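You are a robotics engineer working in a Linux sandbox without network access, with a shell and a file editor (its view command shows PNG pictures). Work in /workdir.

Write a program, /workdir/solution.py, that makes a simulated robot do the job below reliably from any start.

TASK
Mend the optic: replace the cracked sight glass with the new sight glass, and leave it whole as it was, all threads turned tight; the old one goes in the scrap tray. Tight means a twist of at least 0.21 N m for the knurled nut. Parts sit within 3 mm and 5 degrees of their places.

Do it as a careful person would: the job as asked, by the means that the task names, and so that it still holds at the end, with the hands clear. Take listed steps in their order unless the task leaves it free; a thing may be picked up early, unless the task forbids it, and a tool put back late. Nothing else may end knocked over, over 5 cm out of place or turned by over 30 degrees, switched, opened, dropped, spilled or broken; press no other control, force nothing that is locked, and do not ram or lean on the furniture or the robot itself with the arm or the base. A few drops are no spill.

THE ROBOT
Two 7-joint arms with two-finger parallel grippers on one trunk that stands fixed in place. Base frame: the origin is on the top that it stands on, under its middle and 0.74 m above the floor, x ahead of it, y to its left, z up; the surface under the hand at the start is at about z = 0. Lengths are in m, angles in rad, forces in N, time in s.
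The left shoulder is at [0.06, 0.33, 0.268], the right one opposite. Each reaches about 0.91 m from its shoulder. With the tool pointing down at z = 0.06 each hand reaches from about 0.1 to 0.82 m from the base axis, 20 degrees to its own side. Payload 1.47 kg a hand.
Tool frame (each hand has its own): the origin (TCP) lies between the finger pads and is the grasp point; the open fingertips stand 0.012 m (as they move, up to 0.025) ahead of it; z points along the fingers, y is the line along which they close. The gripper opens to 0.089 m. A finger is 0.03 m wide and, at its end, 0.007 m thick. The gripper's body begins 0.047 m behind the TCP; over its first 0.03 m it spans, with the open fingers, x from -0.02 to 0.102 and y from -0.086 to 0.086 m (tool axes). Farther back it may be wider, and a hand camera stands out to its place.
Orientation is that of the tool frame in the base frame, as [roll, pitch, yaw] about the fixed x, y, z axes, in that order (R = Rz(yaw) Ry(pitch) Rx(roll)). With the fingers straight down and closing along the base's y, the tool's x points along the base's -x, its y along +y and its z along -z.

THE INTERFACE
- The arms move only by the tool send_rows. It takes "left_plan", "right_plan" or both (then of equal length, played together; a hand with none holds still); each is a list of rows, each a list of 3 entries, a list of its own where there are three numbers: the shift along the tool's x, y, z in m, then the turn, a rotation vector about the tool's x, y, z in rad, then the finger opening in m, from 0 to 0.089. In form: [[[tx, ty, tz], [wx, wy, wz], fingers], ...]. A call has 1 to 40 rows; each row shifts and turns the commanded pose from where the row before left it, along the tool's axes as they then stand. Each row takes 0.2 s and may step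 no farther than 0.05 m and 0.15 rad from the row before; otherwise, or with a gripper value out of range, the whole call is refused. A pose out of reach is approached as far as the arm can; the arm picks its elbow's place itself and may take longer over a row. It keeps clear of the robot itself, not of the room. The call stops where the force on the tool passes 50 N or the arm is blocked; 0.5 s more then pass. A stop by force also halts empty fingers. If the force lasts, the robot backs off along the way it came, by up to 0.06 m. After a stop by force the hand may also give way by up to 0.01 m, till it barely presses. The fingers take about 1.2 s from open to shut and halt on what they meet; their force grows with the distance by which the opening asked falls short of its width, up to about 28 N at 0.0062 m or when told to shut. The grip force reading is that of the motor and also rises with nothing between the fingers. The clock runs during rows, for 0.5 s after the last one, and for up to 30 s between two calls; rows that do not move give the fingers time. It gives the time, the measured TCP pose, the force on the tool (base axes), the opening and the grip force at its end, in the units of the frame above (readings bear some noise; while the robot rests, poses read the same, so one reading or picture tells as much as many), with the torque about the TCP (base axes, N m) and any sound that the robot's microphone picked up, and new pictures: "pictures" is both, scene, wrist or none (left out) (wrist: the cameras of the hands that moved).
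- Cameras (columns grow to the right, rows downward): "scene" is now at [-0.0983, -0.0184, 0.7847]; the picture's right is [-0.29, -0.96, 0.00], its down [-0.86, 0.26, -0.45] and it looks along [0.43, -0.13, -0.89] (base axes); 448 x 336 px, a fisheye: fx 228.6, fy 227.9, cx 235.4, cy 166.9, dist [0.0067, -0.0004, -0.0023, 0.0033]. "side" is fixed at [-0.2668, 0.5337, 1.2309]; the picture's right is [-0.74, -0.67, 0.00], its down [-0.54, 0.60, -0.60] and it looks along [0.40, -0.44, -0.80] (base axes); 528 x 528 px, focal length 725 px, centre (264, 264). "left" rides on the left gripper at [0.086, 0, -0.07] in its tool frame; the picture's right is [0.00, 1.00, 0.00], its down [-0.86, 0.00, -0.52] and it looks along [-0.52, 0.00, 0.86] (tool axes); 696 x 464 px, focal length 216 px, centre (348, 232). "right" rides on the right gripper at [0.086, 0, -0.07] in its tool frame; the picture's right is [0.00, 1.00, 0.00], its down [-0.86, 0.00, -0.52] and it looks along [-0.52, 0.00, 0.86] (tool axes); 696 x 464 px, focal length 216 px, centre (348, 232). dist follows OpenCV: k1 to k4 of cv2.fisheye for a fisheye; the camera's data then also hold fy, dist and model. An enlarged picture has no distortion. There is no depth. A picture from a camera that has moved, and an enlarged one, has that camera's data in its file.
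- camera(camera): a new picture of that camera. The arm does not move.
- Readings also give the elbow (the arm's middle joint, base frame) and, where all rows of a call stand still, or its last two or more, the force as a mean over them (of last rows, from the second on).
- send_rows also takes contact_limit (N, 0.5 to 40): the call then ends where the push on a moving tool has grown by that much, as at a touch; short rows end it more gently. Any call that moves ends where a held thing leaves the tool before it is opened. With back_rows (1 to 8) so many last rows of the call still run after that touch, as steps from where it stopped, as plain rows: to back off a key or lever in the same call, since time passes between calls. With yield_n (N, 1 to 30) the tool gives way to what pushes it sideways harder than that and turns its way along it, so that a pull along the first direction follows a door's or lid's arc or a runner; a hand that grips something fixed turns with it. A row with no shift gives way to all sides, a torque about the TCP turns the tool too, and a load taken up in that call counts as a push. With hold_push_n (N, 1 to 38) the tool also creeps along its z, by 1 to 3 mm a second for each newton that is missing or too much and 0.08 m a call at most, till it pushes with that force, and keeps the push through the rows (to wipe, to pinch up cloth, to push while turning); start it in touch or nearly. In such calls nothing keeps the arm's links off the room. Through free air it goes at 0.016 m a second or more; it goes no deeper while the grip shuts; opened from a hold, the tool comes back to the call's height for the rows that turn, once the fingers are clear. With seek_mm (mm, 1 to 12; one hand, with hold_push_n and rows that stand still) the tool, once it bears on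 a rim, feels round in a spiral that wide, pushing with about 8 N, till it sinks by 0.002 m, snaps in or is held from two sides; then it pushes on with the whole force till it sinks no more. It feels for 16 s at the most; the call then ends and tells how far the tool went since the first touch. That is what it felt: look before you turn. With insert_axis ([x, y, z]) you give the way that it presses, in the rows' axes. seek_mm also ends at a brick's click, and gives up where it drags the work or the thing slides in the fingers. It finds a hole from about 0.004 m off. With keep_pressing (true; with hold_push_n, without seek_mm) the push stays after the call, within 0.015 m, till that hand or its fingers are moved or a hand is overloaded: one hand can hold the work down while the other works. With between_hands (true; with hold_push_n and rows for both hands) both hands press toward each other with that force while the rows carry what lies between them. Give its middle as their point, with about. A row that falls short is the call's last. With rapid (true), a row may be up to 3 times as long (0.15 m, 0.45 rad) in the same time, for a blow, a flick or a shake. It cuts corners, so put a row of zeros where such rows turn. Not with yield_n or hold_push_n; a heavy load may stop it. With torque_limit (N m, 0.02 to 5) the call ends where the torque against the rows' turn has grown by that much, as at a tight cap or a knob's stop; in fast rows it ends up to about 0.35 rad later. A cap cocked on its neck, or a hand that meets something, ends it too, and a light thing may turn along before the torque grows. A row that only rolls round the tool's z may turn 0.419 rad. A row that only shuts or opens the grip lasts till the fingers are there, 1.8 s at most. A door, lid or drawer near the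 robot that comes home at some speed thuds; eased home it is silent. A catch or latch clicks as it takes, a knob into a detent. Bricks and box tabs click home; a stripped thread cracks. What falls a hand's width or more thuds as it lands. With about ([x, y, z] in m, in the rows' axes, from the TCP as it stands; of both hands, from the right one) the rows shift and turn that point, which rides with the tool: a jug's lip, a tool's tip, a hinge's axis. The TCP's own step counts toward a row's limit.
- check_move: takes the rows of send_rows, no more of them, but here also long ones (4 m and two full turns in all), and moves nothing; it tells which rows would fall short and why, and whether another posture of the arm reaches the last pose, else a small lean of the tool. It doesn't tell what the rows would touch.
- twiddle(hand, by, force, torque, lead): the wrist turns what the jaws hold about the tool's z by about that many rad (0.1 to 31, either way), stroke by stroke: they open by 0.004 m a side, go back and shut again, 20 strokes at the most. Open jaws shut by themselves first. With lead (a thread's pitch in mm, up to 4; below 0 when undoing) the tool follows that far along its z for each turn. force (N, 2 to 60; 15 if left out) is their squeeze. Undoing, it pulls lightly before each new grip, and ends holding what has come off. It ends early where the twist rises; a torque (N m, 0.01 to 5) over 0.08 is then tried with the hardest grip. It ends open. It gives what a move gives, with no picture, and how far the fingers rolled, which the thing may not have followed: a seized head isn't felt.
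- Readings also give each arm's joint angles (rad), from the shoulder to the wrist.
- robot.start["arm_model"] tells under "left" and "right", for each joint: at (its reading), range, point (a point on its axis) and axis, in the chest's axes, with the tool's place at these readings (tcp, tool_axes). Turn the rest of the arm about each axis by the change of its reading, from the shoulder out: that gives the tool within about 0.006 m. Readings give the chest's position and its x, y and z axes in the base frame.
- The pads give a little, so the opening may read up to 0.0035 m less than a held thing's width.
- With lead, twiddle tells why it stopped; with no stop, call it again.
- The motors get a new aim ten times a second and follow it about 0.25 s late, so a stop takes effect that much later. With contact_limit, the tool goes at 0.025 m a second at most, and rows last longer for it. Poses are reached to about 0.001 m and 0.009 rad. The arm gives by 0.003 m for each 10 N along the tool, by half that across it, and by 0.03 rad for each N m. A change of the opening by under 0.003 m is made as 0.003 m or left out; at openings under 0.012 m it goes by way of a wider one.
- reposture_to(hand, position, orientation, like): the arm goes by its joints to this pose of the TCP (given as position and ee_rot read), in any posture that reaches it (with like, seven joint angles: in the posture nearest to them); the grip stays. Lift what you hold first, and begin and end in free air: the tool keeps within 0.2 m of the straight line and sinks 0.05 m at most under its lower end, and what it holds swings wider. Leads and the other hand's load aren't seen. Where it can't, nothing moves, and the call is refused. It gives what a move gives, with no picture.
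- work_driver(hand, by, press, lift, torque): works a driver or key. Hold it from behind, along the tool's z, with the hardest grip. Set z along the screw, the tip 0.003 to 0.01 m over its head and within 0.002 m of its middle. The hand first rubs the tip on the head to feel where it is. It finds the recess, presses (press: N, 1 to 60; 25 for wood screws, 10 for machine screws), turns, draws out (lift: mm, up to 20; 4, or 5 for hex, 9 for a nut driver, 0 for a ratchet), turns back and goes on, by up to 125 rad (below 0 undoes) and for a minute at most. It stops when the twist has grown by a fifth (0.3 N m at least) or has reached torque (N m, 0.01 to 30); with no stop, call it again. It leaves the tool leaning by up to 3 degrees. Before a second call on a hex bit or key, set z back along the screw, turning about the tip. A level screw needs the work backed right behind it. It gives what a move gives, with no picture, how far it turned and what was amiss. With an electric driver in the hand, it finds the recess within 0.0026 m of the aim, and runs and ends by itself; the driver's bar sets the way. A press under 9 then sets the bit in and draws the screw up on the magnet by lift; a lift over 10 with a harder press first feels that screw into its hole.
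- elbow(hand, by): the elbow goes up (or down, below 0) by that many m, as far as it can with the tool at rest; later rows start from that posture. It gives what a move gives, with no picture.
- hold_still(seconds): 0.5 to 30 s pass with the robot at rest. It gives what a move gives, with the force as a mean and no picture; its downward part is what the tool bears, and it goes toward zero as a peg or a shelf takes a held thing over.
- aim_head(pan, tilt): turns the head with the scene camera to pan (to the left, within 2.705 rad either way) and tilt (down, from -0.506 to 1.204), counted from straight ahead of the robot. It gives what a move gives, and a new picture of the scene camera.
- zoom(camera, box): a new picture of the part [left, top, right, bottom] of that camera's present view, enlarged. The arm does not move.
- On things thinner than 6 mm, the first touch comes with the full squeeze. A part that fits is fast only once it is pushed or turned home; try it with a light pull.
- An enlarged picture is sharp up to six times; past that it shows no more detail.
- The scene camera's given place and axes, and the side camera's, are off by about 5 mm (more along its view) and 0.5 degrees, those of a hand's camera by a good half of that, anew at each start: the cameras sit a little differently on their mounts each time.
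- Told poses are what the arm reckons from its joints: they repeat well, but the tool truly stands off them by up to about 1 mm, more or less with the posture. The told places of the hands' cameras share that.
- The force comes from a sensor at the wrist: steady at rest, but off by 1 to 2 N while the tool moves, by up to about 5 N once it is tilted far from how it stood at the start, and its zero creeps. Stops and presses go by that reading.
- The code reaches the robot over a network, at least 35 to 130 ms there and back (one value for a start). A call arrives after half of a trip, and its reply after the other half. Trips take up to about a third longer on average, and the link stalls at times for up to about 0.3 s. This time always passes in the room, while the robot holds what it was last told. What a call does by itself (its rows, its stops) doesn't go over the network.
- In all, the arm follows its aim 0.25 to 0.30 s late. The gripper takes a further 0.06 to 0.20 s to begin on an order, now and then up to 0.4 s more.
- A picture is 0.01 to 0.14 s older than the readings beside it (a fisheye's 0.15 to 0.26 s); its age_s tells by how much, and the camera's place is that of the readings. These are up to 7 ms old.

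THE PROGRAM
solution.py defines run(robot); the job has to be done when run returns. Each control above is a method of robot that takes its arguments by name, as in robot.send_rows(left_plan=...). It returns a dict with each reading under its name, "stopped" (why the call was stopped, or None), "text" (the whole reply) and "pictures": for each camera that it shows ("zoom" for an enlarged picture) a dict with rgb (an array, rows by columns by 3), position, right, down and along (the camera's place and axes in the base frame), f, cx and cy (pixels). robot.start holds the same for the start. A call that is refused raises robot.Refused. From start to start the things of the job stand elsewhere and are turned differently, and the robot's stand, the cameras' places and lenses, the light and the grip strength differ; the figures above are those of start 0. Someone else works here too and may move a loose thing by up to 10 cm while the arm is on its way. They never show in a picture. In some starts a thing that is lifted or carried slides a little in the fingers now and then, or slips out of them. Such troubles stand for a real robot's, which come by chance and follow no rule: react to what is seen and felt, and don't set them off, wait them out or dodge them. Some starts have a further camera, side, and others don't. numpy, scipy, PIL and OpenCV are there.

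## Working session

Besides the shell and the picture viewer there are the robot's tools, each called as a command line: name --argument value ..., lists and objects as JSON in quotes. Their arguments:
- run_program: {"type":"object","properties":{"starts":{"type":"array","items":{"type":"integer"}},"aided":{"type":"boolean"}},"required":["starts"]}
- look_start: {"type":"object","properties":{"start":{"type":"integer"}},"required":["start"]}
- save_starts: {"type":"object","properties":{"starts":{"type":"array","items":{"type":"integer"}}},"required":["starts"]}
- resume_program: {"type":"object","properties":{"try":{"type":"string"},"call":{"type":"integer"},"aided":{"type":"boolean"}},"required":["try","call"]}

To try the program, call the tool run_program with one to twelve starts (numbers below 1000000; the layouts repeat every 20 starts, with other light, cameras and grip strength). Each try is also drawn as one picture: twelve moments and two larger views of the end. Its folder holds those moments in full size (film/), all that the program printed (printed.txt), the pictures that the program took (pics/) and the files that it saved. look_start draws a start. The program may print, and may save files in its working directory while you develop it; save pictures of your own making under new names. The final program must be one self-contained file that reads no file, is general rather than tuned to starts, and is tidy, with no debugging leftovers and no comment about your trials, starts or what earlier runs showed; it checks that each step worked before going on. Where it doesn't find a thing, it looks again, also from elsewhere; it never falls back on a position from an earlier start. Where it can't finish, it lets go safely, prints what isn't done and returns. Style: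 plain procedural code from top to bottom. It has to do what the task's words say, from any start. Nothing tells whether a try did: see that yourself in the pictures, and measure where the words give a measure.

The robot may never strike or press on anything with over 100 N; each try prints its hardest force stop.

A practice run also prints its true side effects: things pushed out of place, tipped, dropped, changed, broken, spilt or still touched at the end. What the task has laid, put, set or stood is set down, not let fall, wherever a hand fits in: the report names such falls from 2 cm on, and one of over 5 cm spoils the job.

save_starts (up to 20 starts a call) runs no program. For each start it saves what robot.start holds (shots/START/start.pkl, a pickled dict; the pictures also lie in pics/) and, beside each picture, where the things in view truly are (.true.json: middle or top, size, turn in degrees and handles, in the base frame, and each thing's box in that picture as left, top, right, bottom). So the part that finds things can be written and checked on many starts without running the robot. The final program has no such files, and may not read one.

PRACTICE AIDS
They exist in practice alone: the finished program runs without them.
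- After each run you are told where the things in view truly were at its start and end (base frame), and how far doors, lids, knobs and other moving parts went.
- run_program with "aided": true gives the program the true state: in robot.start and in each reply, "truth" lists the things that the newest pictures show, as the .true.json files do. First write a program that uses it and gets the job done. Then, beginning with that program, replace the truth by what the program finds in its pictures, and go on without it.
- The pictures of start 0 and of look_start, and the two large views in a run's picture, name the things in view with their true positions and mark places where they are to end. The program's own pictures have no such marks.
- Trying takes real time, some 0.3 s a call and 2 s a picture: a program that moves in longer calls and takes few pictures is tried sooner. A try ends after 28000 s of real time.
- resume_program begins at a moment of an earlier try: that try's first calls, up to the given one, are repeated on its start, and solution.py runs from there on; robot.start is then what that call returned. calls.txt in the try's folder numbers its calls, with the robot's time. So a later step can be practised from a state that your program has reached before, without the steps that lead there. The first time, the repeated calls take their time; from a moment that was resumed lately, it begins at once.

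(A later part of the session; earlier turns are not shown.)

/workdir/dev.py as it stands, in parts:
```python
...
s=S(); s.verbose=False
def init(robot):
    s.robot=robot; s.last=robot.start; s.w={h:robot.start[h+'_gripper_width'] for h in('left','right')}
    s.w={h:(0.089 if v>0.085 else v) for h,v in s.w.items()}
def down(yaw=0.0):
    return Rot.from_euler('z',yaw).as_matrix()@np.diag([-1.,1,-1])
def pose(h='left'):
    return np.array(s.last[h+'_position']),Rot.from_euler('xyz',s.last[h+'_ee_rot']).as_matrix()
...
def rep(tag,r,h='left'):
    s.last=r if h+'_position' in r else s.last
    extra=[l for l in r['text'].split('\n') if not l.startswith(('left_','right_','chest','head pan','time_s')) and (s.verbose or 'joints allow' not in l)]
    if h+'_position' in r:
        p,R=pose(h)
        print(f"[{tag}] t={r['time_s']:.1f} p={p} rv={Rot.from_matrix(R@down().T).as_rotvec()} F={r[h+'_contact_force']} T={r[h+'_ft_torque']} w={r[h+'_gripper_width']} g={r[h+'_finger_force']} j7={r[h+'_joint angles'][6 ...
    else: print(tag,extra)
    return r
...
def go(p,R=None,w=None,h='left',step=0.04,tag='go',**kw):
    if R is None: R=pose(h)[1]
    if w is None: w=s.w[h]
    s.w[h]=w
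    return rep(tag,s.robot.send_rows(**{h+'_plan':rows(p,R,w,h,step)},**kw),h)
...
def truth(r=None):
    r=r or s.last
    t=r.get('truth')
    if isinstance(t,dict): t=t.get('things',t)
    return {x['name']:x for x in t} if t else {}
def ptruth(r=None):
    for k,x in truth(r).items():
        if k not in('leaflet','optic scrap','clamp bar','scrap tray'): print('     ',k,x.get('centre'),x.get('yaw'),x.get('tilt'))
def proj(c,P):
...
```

View /workdir/v/a.png

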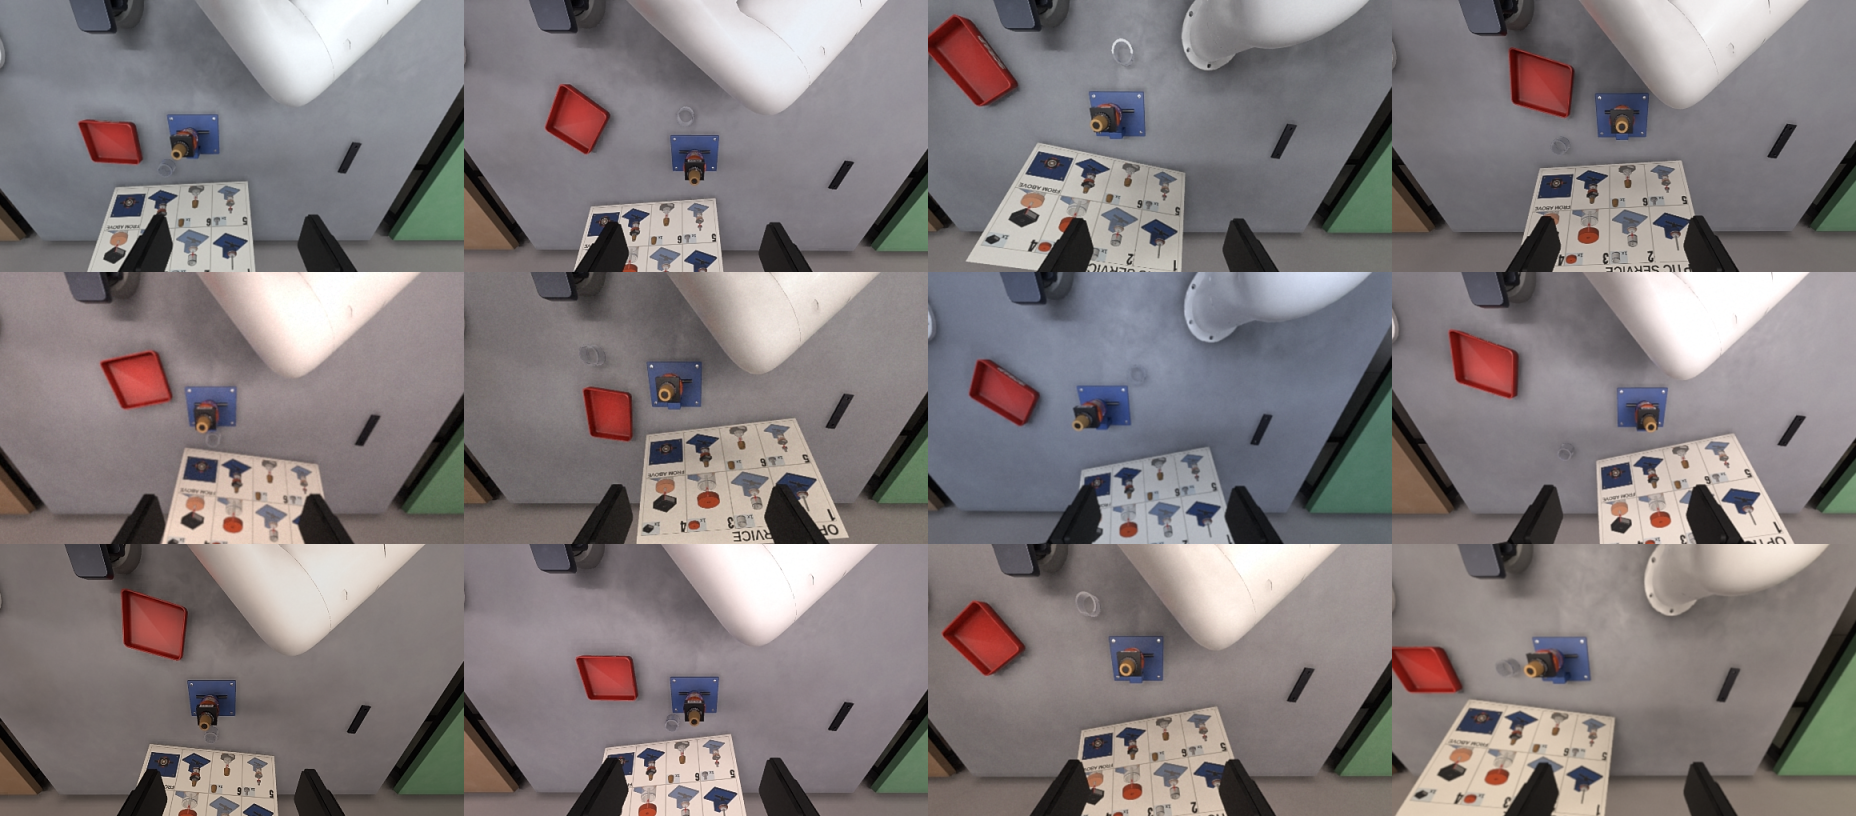

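View /workdir/v/b.png

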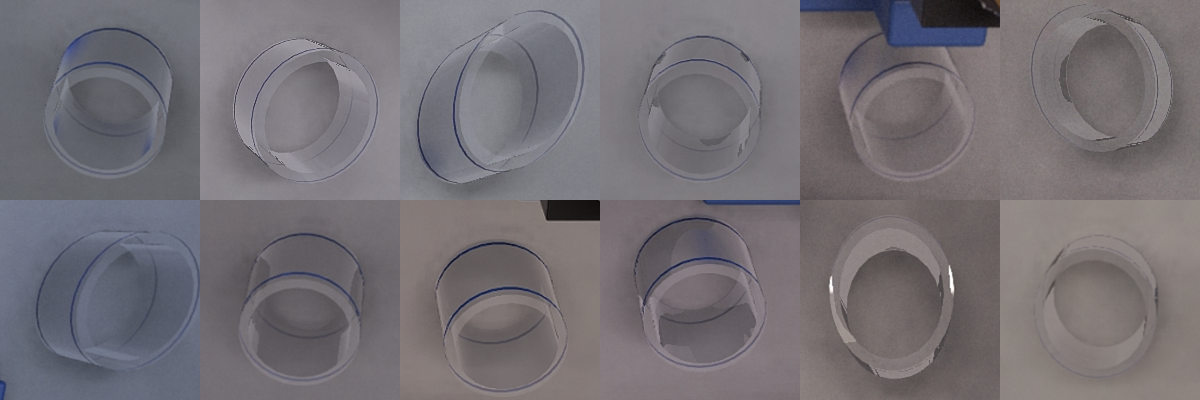

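```bash
cd /workdir; cat > solution.py <<'EOF'
import sys,time,pickle; sys.path.insert(0,'/workdir')
from dev import *
def orient(yaw): return list(Rot.from_matrix(down(yaw)).as_euler('xyz'))
def run(robot):
    sys.stdout=open('log.txt','w')
    init(robot)
    T=truth(robot.start)
    A=np.array(T['cork']['centre'][:2]); G=np.array(T['new sight glass']['centre'][:2]); Y=np.array(T['optic scrap']['top'][:2])
    print('>>',A,G,Y)
    for h,o in(('right','left'),('left','right')):
        try:
            if o=='left':
                rep('park',robot.reposture_to(hand='left',position=[0.17,0.68,0.45],orientation=orient(2.2),like=[1.0,0,-2.25,1.7,0,1.5,-2.1]),'left')
                print('>> park',s.last['time_s'],s.last['left_joint angles'])
                robot.camera(camera='side')
            else:
                go([0.3,-0.2,0.45],down(),h='right')
                rep('park',robot.reposture_to(hand='right',position=[0.17,-0.68,0.45],orientation=orient(-0.3),like=[-1.25,0,0,1.7,0,1.5,-2.1]),'right')
                rep('park',robot.reposture_to(hand='left',position=[0.33,0.15,0.42],orientation=orient(0),like=[1.1,-0.5,-0.4,1.95,-0.2,1.65,-2.4]),'left')
                print('>> park',s.last['time_s'],s.last['right_joint angles'],s.last['left_joint angles'])
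        except robot.Refused as e: print('>> refused',e); continue
        for name,xy,z in(('optic',A,0.168),('optic',A,0.112),('glass',G,0.036),('tray',Y,0.04)):
            p,R=pose(h)
            if z!=0.112:
                go([*p[:2],0.3],h=h,w=0.06)
                r=go([*xy,0.24],down(0.5),h=h)
            p,R=pose(h)
            out=''
            for yaw in np.arange(-1.5,5.6,0.5):
                n=max(1,int(abs(yaw-0.5)/1.0+1))
                R1=down(yaw)
                rv=Rot.from_matrix(R.T@down(0.5)).as_rotvec()
                plan=[[list(R.T@(np.array([*xy,0.24])-p)),list(rv),0.06]]+[[[0,0,0],[0,0,-(yaw-0.5)/n],0.06]]*n+[[[0,0,0.24-z],[0,0,0],0.06]]
                c=robot.check_move(**{h+'_plan':plan})
                out+='+' if 'every row' in c['text'] else '.'
            print('>>',h,name,z,out,np.round(np.linalg.norm(p[:2]-xy),3),s.last[h+'_joint angles'])
        go([*pose(h)[0][:2],0.35],h=h)
    sys.stdout.flush()
EOF
```

```text
(no output)
```

run_program --starts '[5,7,14,18,19,16]' --aided true

```text
start 5: the program ran to its end; ended at 50 s after 139 calls; force stops 0; side effects: none; picture: runs/011_start5/film.png
truly, at the start (base frame, m): new sight glass middle [0.094, 0.148, 0.019], turned 41.0 degrees; top seal middle [0.205, 0.12, 0.116], turned -90.0 degrees; optic head middle [0.205, 0.12, 0.132], turned -90.0 degrees; knurled nut middle [0.205, 0.12, 0.16], turned -90.0 degrees; cork middle [0.205, 0.12, 0.168], turned -90.0 degrees; cracked sight glass middle [0.205, 0.12, 0.095], turned -90.0 degrees; optic scrap top [0.117, -0.179, 0.004], turned -156.0 degrees; leaflet middle [0.427, 0.075, 0.133], turned -102.0 degrees
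truly, at the end (base frame, m): new sight glass middle [0.094, 0.148, 0.019], turned 41.0 degrees; top seal middle [0.205, 0.12, 0.116], turned -90.0 degrees; optic head middle [0.205, 0.12, 0.132], turned -90.0 degrees; knurled nut middle [0.205, 0.12, 0.16], turned -90.0 degrees; cork middle [0.205, 0.12, 0.168], turned -90.0 degrees; cracked sight glass middle [0.205, 0.12, 0.095], turned -90.0 degrees; optic scrap top [0.117, -0.179, 0.004], turned -156.0 degrees; scrap tray middle [0.117, -0.179, 0.015], turned -156.0 degrees; leaflet middle [0.427, 0.075, 0.133], turned -102.0 degrees

start 7: the program ran to its end; ended at 40 s after 139 calls; force stops 0; side effects: none; picture: runs/011_start7/film.png
truly, at the start (base frame, m): new sight glass middle [0.289, 0.053, 0.019], turned -28.0 degrees; top seal middle [0.205, 0.22, 0.116], turned -90.0 degrees; optic head middle [0.205, 0.22, 0.132], turned -90.0 degrees; knurled nut middle [0.205, 0.22, 0.16], turned -90.0 degrees; cork middle [0.205, 0.22, 0.168], turned -90.0 degrees; cracked sight glass middle [0.205, 0.22, 0.095], turned -90.0 degrees; optic scrap top [0.149, 0.038, 0.004], turned 75.0 degrees; leaflet middle [0.447, 0.189, 0.133], turned -87.0 degrees; clamp bar middle [0.285, 0.66, 0.004], turned -97.0 degrees; scrap tray middle [0.149, 0.038, 0.015], turned 75.0 degrees
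truly, at the end (base frame, m): new sight glass middle [0.289, 0.053, 0.019], turned -28.0 degrees; top seal middle [0.205, 0.22, 0.116], turned -90.0 degrees; optic head middle [0.205, 0.22, 0.132], turned -90.0 degrees; knurled nut middle [0.205, 0.22, 0.16], turned -90.0 degrees; cork middle [0.205, 0.22, 0.168], turned -90.0 degrees; cracked sight glass middle [0.205, 0.22, 0.095], turned -90.0 degrees; optic scrap top [0.149, 0.038, 0.004], turned 75.0 degrees; scrap tray middle [0.149, 0.038, 0.015], turned 75.0 degrees; leaflet middle [0.447, 0.189, 0.133], turned -87.0 degrees

start 14: the program ran to its end; ended at 48 s after 139 calls; force stops 0; side effects: none; picture: runs/011_start14/film.png
truly, at the start (base frame, m): new sight glass middle [0.393, 0.049, 0.019], turned -165.0 degrees; top seal middle [0.255, 0.27, 0.116], turned -90.0 degrees; optic head middle [0.255, 0.27, 0.132], turned -90.0 degrees; knurled nut middle [0.255, 0.27, 0.16], turned -90.0 degrees; cork middle [0.255, 0.27, 0.168], turned -90.0 degrees; cracked sight glass middle [0.255, 0.27, 0.095], turned -90.0 degrees; optic scrap top [0.167, -0.101, 0.004], turned -109.0 degrees; leaflet middle [0.481, 0.361, 0.133], turned -77.0 degrees; scrap tray middle [0.167, -0.101, 0.015], turned -109.0 degrees
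truly, at the end (base frame, m): new sight glass middle [0.393, 0.049, 0.019], turned -165.0 degrees; top seal middle [0.255, 0.27, 0.116], turned -90.0 degrees; optic head middle [0.255, 0.27, 0.132], turned -90.0 degrees; knurled nut middle [0.255, 0.27, 0.16], turned -90.0 degrees; cork middle [0.255, 0.27, 0.168], turned -90.0 degrees; cracked sight glass middle [0.255, 0.27, 0.095], turned -90.0 degrees; optic scrap top [0.167, -0.101, 0.004], turned -109.0 degrees; scrap tray middle [0.167, -0.101, 0.015], turned -109.0 degrees

start 18: the program ran to its end; ended at 44 s after 139 calls; force stops 0; side effects: none; picture: runs/011_start18/film.png
truly, at the start (base frame, m): new sight glass middle [0.106, 0.075, 0.019], turned 106.0 degrees; top seal middle [0.205, 0.17, 0.116], turned -90.0 degrees; optic head middle [0.205, 0.17, 0.132], turned -90.0 degrees; knurled nut middle [0.205, 0.17, 0.16], turned -90.0 degrees; cork middle [0.205, 0.17, 0.168], turned -90.0 degrees; cracked sight glass middle [0.205, 0.17, 0.095], turned -90.0 degrees; optic scrap top [0.175, -0.182, 0.004], turned -61.0 degrees; leaflet middle [0.48, 0.206, 0.133], turned -79.0 degrees; clamp bar middle [0.285, 0.61, 0.004], turned -97.0 degrees
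truly, at the end (base frame, m): new sight glass middle [0.106, 0.075, 0.019], turned 106.0 degrees; top seal middle [0.205, 0.17, 0.116], turned -90.0 degrees; optic head middle [0.205, 0.17, 0.132], turned -90.0 degrees; knurled nut middle [0.205, 0.17, 0.16], turned -90.0 degrees; cork middle [0.205, 0.17, 0.168], turned -90.0 degrees; cracked sight glass middle [0.205, 0.17, 0.095], turned -90.0 degrees; optic scrap top [0.175, -0.182, 0.004], turned -61.0 degrees; scrap tray middle [0.175, -0.182, 0.015], turned -61.0 degrees

start 19: the program ran to its end; ended at 46 s after 139 calls; force stops 0; side effects: none; picture: runs/011_start19/film.png
truly, at the start (base frame, m): new sight glass middle [0.232, -0.067, 0.019], turned -126.0 degrees; top seal middle [0.205, 0.07, 0.116], turned -90.0 degrees; optic head middle [0.205, 0.07, 0.132], turned -90.0 degrees; knurled nut middle [0.205, 0.07, 0.16], turned -90.0 degrees; cork middle [0.205, 0.07, 0.168], turned -90.0 degrees; cracked sight glass middle [0.205, 0.07, 0.095], turned -90.0 degrees; optic scrap top [0.239, -0.285, 0.004], turned -90.0 degrees; leaflet middle [0.447, -0.024, 0.133], turned -98.0 degrees
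truly, at the end (base frame, m): new sight glass middle [0.232, -0.067, 0.019], turned -126.0 degrees; top seal middle [0.205, 0.07, 0.116], turned -90.0 degrees; optic head middle [0.205, 0.07, 0.132], turned -90.0 degrees; knurled nut middle [0.205, 0.07, 0.16], turned -90.0 degrees; cork middle [0.205, 0.07, 0.168], turned -90.0 degrees; cracked sight glass middle [0.205, 0.07, 0.095], turned -90.0 degrees; optic scrap top [0.239, -0.285, 0.004], turned -90.0 degrees; scrap tray middle [0.239, -0.285, 0.015], turned -90.0 degrees; leaflet middle [0.447, -0.024, 0.133], turned -98.0 degrees

start 16: the program ran to its end; ended at 46 s after 139 calls; force stops 0; side effects: none; picture: runs/011_start16/film.png
truly, at the start (base frame, m): new sight glass middle [0.429, 0.161, 0.019], turned 28.0 degrees; top seal middle [0.305, 0.17, 0.116], turned -90.0 degrees; optic head middle [0.305, 0.17, 0.132], turned -90.0 degrees; knurled nut middle [0.305, 0.17, 0.16], turned -90.0 degrees; cork middle [0.305, 0.17, 0.168], turned -90.0 degrees; cracked sight glass middle [0.305, 0.17, 0.095], turned -90.0 degrees; optic scrap top [0.144, 0.051, 0.004], turned -105.0 degrees; scrap tray middle [0.144, 0.051, 0.015], turned -105.0 degrees; leaflet middle [0.595, 0.151, 0.133], turned -97.0 degrees; clamp bar middle [0.385, 0.61, 0.004], turned -97.0 degrees
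truly, at the end (base frame, m): new sight glass middle [0.429, 0.161, 0.019], turned 28.0 degrees; top seal middle [0.305, 0.17, 0.116], turned -90.0 degrees; optic head middle [0.305, 0.17, 0.132], turned -90.0 degrees; knurled nut middle [0.305, 0.17, 0.16], turned -90.0 degrees; cork middle [0.305, 0.17, 0.168], turned -90.0 degrees; cracked sight glass middle [0.305, 0.17, 0.095], turned -90.0 degrees; optic scrap top [0.144, 0.051, 0.004], turned -105.0 degrees; scrap tray middle [0.144, 0.051, 0.015], turned -105.0 degrees
```

```bash
cd /workdir; for d in runs/011*; do echo $d; grep '^>>' $d/log.txt | cut -c1-200; done
```

```text
runs/011_start14
>> [0.255 0.27 ] [0.393 0.049] [ 0.167 -0.101]
>> park 6.4 [0.775, 0.469, -2.393, 1.682, 0.325, 1.803, -2.541]
>> right optic 0.168 ............... 0.032 [1.007, 0.494, 0.293, 1.34, -0.145, 1.328, -2.283]
>> right optic 0.112 ............... 0.032 [1.007, 0.494, 0.293, 1.34, -0.145, 1.328, -2.283]
>> right glass 0.036 +++++++........ 0.0 [0.642, 0.11, 0.216, 1.878, -0.021, 1.155, -2.775]
>> right tray 0.04 ++++++++....... 0.001 [0.838, -0.833, 0.232, 2.66, 0.178, 1.302, -2.69]
>> park 31.9 [-2.658, -0.621, 0.853, 1.663, 0.475, 1.881, 1.688] [1.093, -0.503, -0.339, 1.923, -0.164, 1.695, -2.365]
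>> left optic 0.168 .++++++++++++++ 0.001 [0.738, -1.082, -0.311, 2.745, -0.276, 1.459, -2.025]
>> left optic 0.112 .++++++++++++++ 0.001 [0.738, -1.082, -0.311, 2.745, -0.276, 1.459, -2.025]
>> left glass 0.036 +++++++++++++++ 0.001 [0.951, -0.119, -0.239, 2.133, -0.033, 1.127, -1.911]
>> left tray 0.04 .+++++++++++++. 0.001 [1.164, -0.094, 0.157, 2.103, 0.017, 1.131, -1.328]
runs/011_start16
>> [0.305 0.17 ] [0.429 0.161] [0.144 0.051]
>> park 6.6 [0.782, 0.469, -2.393, 1.686, 0.319, 1.798, -2.539]
>> right optic 0.168 +++++++........ 0.001 [0.953, 0.284, 0.188, 1.651, -0.058, 1.206, -2.492]
>> right optic 0.112 +++++++........ 0.001 [0.953, 0.284, 0.188, 1.651, -0.058, 1.206, -2.492]
>> right glass 0.036 ++++++......... 0.001 [0.848, 0.501, 0.106, 1.33, -0.052, 1.311, -2.688]
>> right tray 0.04 ++++++++....... 0.001 [1.047, -0.283, 0.283, 2.283, 0.084, 1.133, -2.356]
>> park 31.4 [-2.658, -0.625, 0.85, 1.667, 0.478, 1.881, 1.686] [1.1, -0.506, -0.34, 1.925, -0.166, 1.695, -2.365]
>> left optic 0.168 +++++++++++++++ 0.001 [0.913, -0.661, -0.276, 2.56, -0.182, 1.232, -1.888]
>> left optic 0.112 +++++++++++++++ 0.001 [0.913, -0.661, -0.276, 2.56, -0.182, 1.232, -1.888]
>> left glass 0.036 .++++++++++++++ 0.001 [0.916, -0.243, -0.452, 2.238, -0.119, 1.129, -2.115]
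>> left tray 0.04 +++++++++++++++ 0.001 [1.152, -0.637, 0.106, 2.567, 0.066, 1.211, -1.426]
runs/011_start18
>> [0.205 0.17 ] [0.106 0.075] [ 0.175 -0.182]
>> park 6.0 [0.782, 0.468, -2.395, 1.684, 0.319, 1.799, -2.536]
>> right optic 0.168 ++++++++....... 0.001 [0.815, 0.183, 0.511, 1.806, -0.099, 1.178, -2.279]
>> right optic 0.112 ++++++++....... 0.001 [0.815, 0.183, 0.511, 1.806, -0.099, 1.178, -2.279]
>> right glass 0.036 ++++++......... 0.001 [0.853, -0.255, 0.559, 2.232, 0.145, 1.127, -2.302]
>> right tray 0.04 +++++++........ 0.002 [0.846, -1.091, 0.037, 2.779, 0.038, 1.454, -2.789]
>> park 31.9 [-2.665, -0.623, 0.853, 1.665, 0.478, 1.883, 1.679] [1.086, -0.506, -0.335, 1.927, -0.157, 1.691, -2.368]
>> left optic 0.168 +++++++++++++++ 0.001 [0.948, -0.976, -0.089, 2.737, -0.072, 1.377, -1.733]
>> left optic 0.112 +++++++++++++++ 0.001 [0.948, -0.976, -0.089, 2.737, -0.072, 1.377, -1.733]
>> left glass 0.036 ++++++++++++++. 0.0 [1.089, -0.794, 0.241, 2.641, 0.18, 1.288, -1.433]
>> left tray 0.04 +++++.......... 0.0 [1.016, 0.192, 0.363, 1.784, -0.072, 1.185, -1.239]
runs/011_start19
>> [0.205 0.07 ] [ 0.232 -0.067] [ 0.239 -0.285]
>> park 3.2 [0.775, 0.463, -2.389, 1.677, 0.319, 1.805, -2.536]
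>> right optic 0.168 ++++++++....... 0.001 [1.504, -0.159, -0.269, 2.173, -0.049, 1.122, -2.377]
>> right optic 0.112 ++++++++....... 0.001 [1.504, -0.159, -0.269, 2.173, -0.049, 1.122, -2.377]
>> right glass 0.036 +++++++........ 0.0 [1.401, -0.59, -0.349, 2.508, -0.204, 1.197, -2.466]
>> right tray 0.04 ++++++......... 0.001 [1.07, -1.316, -0.499, 2.749, -0.478, 1.665, -2.758]
>> park 32.2 [-2.648, -0.611, 0.852, 1.663, 0.469, 1.878, 1.693] [1.1, -0.506, -0.34, 1.927, -0.166, 1.695, -2.363]
>> left optic 0.168 +++++++++++++++ 0.001 [1.066, -0.614, 0.0, 2.553, -0.002, 1.204, -1.578]
>> left optic 0.112 +++++++++++++++ 0.001 [1.066, -0.614, 0.0, 2.553, -0.002, 1.204, -1.578]
>> left glass 0.036 +++++++++++++++ 0.001 [1.08, -0.126, 0.079, 2.145, 0.01, 1.124, -1.489]
>> left tray 0.04 ............... 0.11 [1.105, 0.199, 0.147, 1.677, -0.031, 1.265, -1.386]
runs/011_start5
>> [0.205 0.12 ] [0.094 0.148] [ 0.117 -0.179]
>> park 3.2 [0.778, 0.469, -2.393, 1.682, 0.321, 1.801, -2.536]
>> right optic 0.168 ++++++++....... 0.0 [0.791, 0.002, 0.469, 2.005, -0.002, 1.133, -2.377]
>> right optic 0.112 ++++++++....... 0.0 [0.791, 0.002, 0.469, 2.005, -0.002, 1.133, -2.377]
>> right glass 0.036 ............... 0.028 [0.873, 0.0, 0.569, 1.962, 0.0, 1.18, -2.203]
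>> right tray 0.04 ............... 0.0 [0.988, -1.248, 0.136, 2.819, 0.131, 1.564, -2.613]
>> park 31.9 [-2.663, -0.62, 0.853, 1.662, 0.48, 1.885, 1.688] [1.089, -0.499, -0.339, 1.92, -0.159, 1.696, -2.374]
>> left optic 0.168 +++++++++++++++ 0.001 [1.021, -0.794, -0.045, 2.658, -0.037, 1.274, -1.641]
>> left optic 0.112 +++++++++++++++ 0.001 [1.021, -0.794, -0.045, 2.658, -0.037, 1.274, -1.641]
>> left glass 0.036 ++++++++++..... 0.001 [1.141, -1.127, 0.166, 2.78, 0.148, 1.489, -1.442]
>> left tray 0.04 .++++.......... 0.0 [1.063, 0.15, 0.422, 1.841, -0.068, 1.169, -1.133]
runs/011_start7
>> [0.205 0.22 ] [0.289 0.053] [0.149 0.038]
>> park 6.5 [0.771, 0.464, -2.386, 1.677, 0.319, 1.808, -2.534]
>> right optic 0.168 ............... 0.043 [1.031, 0.232, 0.248, 1.688, -0.056, 1.229, -2.239]
>> right optic 0.112 ............... 0.043 [1.031, 0.232, 0.248, 1.688, -0.056, 1.229, -2.239]
>> right glass 0.036 +++++++........ 0.001 [0.862, -0.086, 0.168, 2.1, 0.009, 1.124, -2.621]
>> right tray 0.04 ++++++++....... 0.001 [1.045, -0.328, 0.264, 2.327, 0.091, 1.127, -2.384]
>> park 28.7 [-2.66, -0.618, 0.855, 1.66, 0.475, 1.883, 1.691] [1.124, -0.51, -0.358, 1.925, -0.173, 1.696, -2.358]
>> left optic 0.168 +++++++++++++++ 0.001 [0.869, -1.143, -0.145, 2.793, -0.138, 1.491, -1.822]
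>> left optic 0.112 +++++++++++++++ 0.001 [0.869, -1.143, -0.145, 2.793, -0.138, 1.491, -1.822]
>> left glass 0.036 +++++++++++++++ 0.001 [0.969, -0.374, -0.084, 2.375, -0.03, 1.147, -1.731]
>> left tray 0.04 +++++++++++++++ 0.0 [1.087, -0.592, 0.161, 2.534, 0.096, 1.196, -1.456]
```

```bash
cd /workdir
grep -h "out of reach" runs/011_start19/log.txt | cut -c150-400 | tail -2
cat > vis.py <<'EOF'
import cv2
import numpy as np
from scipy.ndimage import map_coordinates
from scipy.optimize import least_squares
from scipy.spatial.transform import Rotation
from types import SimpleNamespace
S = SimpleNamespace(white=np.ones(3), lens=np.zeros(6))

def rot(v):
    return Rotation.from_rotvec(v).as_matrix()

def camera_pose(pic, lens=None):
    lens = S.lens if lens is None else lens
    axes = np.array([pic["right"], pic["down"], pic["along"]]).T
    return pic["position"] + axes @ lens[:3], axes @ rot(lens[3:])

def project(pic, points, lens=None):
    place, axes = camera_pose(pic, lens)
    q = (np.asarray(points) - place) @ axes
    return q[..., :2] / np.maximum(q[..., 2:], 1e-3) * pic["f"] + [pic["cx"] - 0.5, pic["cy"] - 0.5]

def feature(pic, name):
    if name not in pic:
        r, g, b = cv2.split(cv2.GaussianBlur((pic["rgb"] / S.white).astype(np.float32), (0, 0), 1.0))
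        total = r + g + b + 40
        rg, gb = (r - g) / total, (g - b) / total
        light = np.log(total)
        pic.update(light=light / 6, dark=-light / 6, tan=gb + np.minimum(rg, 0.3 - 1.5 * rg) / 2,
                   orange=np.minimum(rg, 4 * gb), red=rg - 2 * np.abs(gb), blue=(b - (r + g) / 2) / total)
    return pic[name]

def sample(image, uv):
    return map_coordinates(image, [uv[..., 1], uv[..., 0]], order=1, mode="nearest")

def ring(radius, z, n=48):
    a = np.arange(n) * 2 * np.pi / n
    return np.stack([radius * np.cos(a), radius * np.sin(a), np.full(n, z)], 1)

def box(x, y, z):
    return np.array([[a, b, c] for a in x for b in y for c in z])

def trace(uv, count=72):
    hull = cv2.convexHull(uv.astype(np.float32), returnPoints=False)[:, 0]
    after = np.roll(hull, -1)
    sides = uv[after] - uv[hull]
    length = np.linalg.norm(sides, axis=1) + 1e-9
    ends = np.cumsum(length)
    at = (np.arange(count) + 0.5) / count * ends[-1]
    k = np.searchsorted(ends, at)
    t = 1 - (ends[k] - at) / length[k]
    mix = np.zeros((count, len(uv)))
    mix[np.arange(count), hull[k]] = 1 - t
    mix[np.arange(count), after[k]] += t
    return mix, np.stack([sides[k, 1], -sides[k, 0]], 1) / length[k, None]

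def response(pic, colour, kind, uv, normal):
    image = feature(pic, colour)
    if kind == "line":
        value = sample(image, uv) - np.maximum(sample(image, uv - 4 * normal), sample(image, uv + 4 * normal))
    else:
        value = sample(image, uv - 1.5 * normal) - sample(image, uv + 1.5 * normal)
    height, width = image.shape
    inside = (uv[..., 0] > 3) & (uv[..., 0] < width - 4) & (uv[..., 1] > 3) & (uv[..., 1] < height - 4)
    return (np.abs(value) if kind == "any" else value) * inside

def fit(pics, shape, where, start, spread, reaches=(12, 6, 3, 3), debug=None):
    """shape: list of (points, colour, kind, contrast); where(x, pic, points) -> uv"""
    x = np.array(start, float)
    for reach in reaches:
        offsets = np.linspace(-reach, reach, 4 * reach + 1)
        found = []
        for pic in pics:
            for n,(points, colour, kind, contrast) in enumerate(shape):
                uv = where(x, pic, points)
                mix, normal = trace(uv)
                base = mix @ uv
                value = response(pic, colour, kind, base[:, None] + offsets[:, None] * normal[:, None], normal[:, None])
                k = np.argmax((value * np.exp(-0.5 * (offsets / reach) ** 2))[:, 1:-1], 1) + 1
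                a, b, c = (value[np.arange(len(k)), k + d] for d in (-1, 0, 1))
                shift = offsets[k] + 0.25 * np.clip((a - c) / np.minimum(a - 2 * b + c, -1e-9), -1, 1)
                found.append((pic, points, mix, normal, base + shift[:, None] * normal, np.clip(b / contrast - 0.3, 0, 1)))
        def misses(x):
            return [np.sum((mix @ where(x, pic, points) - edge) * normal, 1) for pic, points, mix, normal, edge, _ in found]
        weight = np.concatenate([f[5] for f in found])
        scale = max(0.7, reach / 5)
        def cost(x):
            m = np.concatenate(misses(x)) / scale
            return np.r_[weight * np.sign(m) * np.sqrt(np.log1p(m * m)), (x - start) / spread]
        x = least_squares(cost, x, x_scale=spread, max_nfev=15).x
    support = np.array([np.mean((np.abs(m) < 1.5) & (f[5] > 0.4)) for m, f in zip(misses(x), found)])
    if debug is not None: debug.extend([(f[0],f[4],f[5],m) for m, f in zip(misses(x), found)])
    return x, support.reshape(len(pics), -1)

def show(debug,path,cols=4,scale=0.6):
    ims={}
    for pic,e,w,m in debug:
        im=ims.setdefault(id(pic),pic['rgb'].copy())
        for p,ww,mm in zip(e,w,m):
            if ww>0.4: cv2.circle(im,(int(round(p[0])),int(round(p[1]))),2,(0,255,0) if abs(mm)<1.5 else (255,0,255),-1)
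    L=[cv2.resize(i,None,fx=scale,fy=scale,interpolation=cv2.INTER_AREA) for i in ims.values()]
    while len(L)%cols: L.append(0*L[0])
    cv2.imwrite(path,np.vstack([np.hstack(L[i:i+cols]) for i in range(0,len(L),cols)])[...,::-1])
EOF
cat > t1.py <<'EOF'
from vis import *
import pickle
np.set_printoptions(precision=4,suppress=True,linewidth=200)
for s in range(0,20,3):
    d=pickle.load(open(f'shots/{s}/start.pkl','rb')); c=d['pictures']['left']
    R=Rotation.from_euler('xyz',d['left_ee_rot']).as_matrix()
    print(R.T@(c['position']-d['left_position']),R.T@c['along'],c['f'],c['rgb'].shape)
D=pickle.load(open('runs/009_start8/data.pkl','rb'))
pics=[c for t,r,c in D if t=='cork']
# params: centre(3), lens(6), r_out, r_in, r_mid, z_mid, r_bot
def where(x,pic,key):
    ro,ri,rm,zm,rb=x[9:]
    P={'sil':np.r_[ring(ro,0),ring(rm,zm),ring(rb,-0.026)],'in':ring(ri,0),'out':ring(ro,0)}[key]
    return project(pic,P+x[:3],x[3:9])
x0=np.r_[0.255,0.17,0.181,np.zeros(6),0.009,0.006,0.011,-0.015,0.0105]
sp=np.r_[0.005,0.005,0.00001,[0.003]*3,[0.005]*3,0.001,0.001,0.001,0.005,0.001]
x,su=fit(pics[:10],[('sil','tan','edge',0.05)],where,x0,np.r_[sp[:9],[1e-5]*5],(50,25,12))
print(x)
dbg=[]
x1=x.copy()
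x,su=fit(pics[:10],[('sil','tan','edge',0.05),('in','light','any',0.03),('out','light','any',0.02)],where,x,sp,(12,6,3,3),dbg)
print(x*1000,su.mean(0))
for p in pics:
    y,su=fit([p],[('sil','tan','edge',0.05),('in','light','any',0.03),('out','light','any',0.02)],lambda y,pic,k:where(np.r_[y,x[3:]],pic,k),x[:3],np.array([.005]*3),(12,6,3,3))
    y2,su=fit([p],[('sil','tan','edge',0.05),('in','light','any',0.03),('out','light','any',0.02)],lambda y,pic,k:where(np.r_[y,x[2:]],pic,k),x[:2],np.array([.005]*2),(12,6,3,3))
    print((y-x[:3])*1000,(y2-x[:2])*1000,su)
show(dbg[:24],'v/a.png')
EOF
time python3 t1.py
```

```text
nd out of reach, approached as far as the arm can: row 4 (row 4: the arm would meet the other arm; short by 0.038 m and 0.0 rad)']
d out of reach, approached as far as the arm can: row 1 (row 1: the arm would meet the other arm; short by 0.04 m and 0.0 rad)']
[ 0.0856 -0.     -0.0698] [-0.5161  0.0004  0.8566] 215.8 (464, 696, 3)
[ 0.0859  0.0004 -0.0699] [-0.518  -0.0001  0.8554] 215.8 (464, 696, 3)
[ 0.0859 -0.0004 -0.0702] [-0.5176 -0.0011  0.8557] 215.8 (464, 696, 3)
[ 0.0868 -0.0004 -0.07  ] [-0.5168 -0.0013  0.8561] 215.8 (464, 696, 3)
[ 0.0862 -0.0006 -0.0698] [-0.5185  0.0009  0.8551] 215.8 (464, 696, 3)
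[ 0.0869  0.0001 -0.0699] [-0.5171  0.0004  0.8559] 215.8 (464, 696, 3)
[ 0.0859 -0.0004 -0.0702] [-0.5168 -0.0005  0.8561] 215.8 (464, 696, 3)
[ 0.2545  0.1705  0.181  -0.0014  0.0057  0.0048  0.0205  0.0058 -0.0049  0.009   0.006   0.011  -0.015   0.0105]
[254.4948 170.4867 180.9998  -0.437    3.5088  -0.5575  10.0102  -1.0589   1.6673   9.5001   6.1871  11.4829 -16.451   11.5434] [0.8625 0.8861 0.7903]
[-0.1533  0.0263  0.3078] [-0.0069  0.0287] [[0.9722 1.     0.9444]]
[ 0.3252 -0.1076 -0.3068] [ 0.0644 -0.1053] [[0.9028 0.7361 0.9028]]
[-0.0837  0.3647 -0.3868] [-0.0994  0.0234] [[0.9306 0.8194 0.9583]]
[-0.1885  0.1428 -0.4565] [0.2072 0.0892] [[0.9861 0.75   0.8194]]
[-0.161   0.1786 -0.6204] [0.1376 0.1422] [[0.7639 0.7917 0.5556]]
[-0.0768  0.1207 -0.3332] [-0.0894 -0.0376] [[0.9306 1.     0.5278]]
[-0.21    0.1397  0.7454] [ 0.0246 -0.0243] [[0.8611 1.     0.9861]]
[ 0.3065  0.0806 -0.4166] [ 0.0335 -0.0174] [[0.9722 1.     0.5694]]
[ 0.1263 -0.1193 -0.0419] [ 0.0979 -0.1002] [[0.9722 0.9583 0.9444]]
[ 0.0883  0.067  -0.1942] [-0.0696  0.0641] [[0.9306 1.     0.9444]]
[ 0.022  -0.0698 -0.1923] [-0.132  -0.0726] [[0.8611 1.     0.9583]]
[ 0.0794  0.1968 -0.1596] [-0.051  0.194] [[0.9028 0.9028 0.9444]]
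[ 0.1916  0.1598 -0.4331] [-0.1577  0.1538] [[0.9444 1.     0.9583]]
real	0m3.491s
user	0m5.522s
sys	0m0.173s
```

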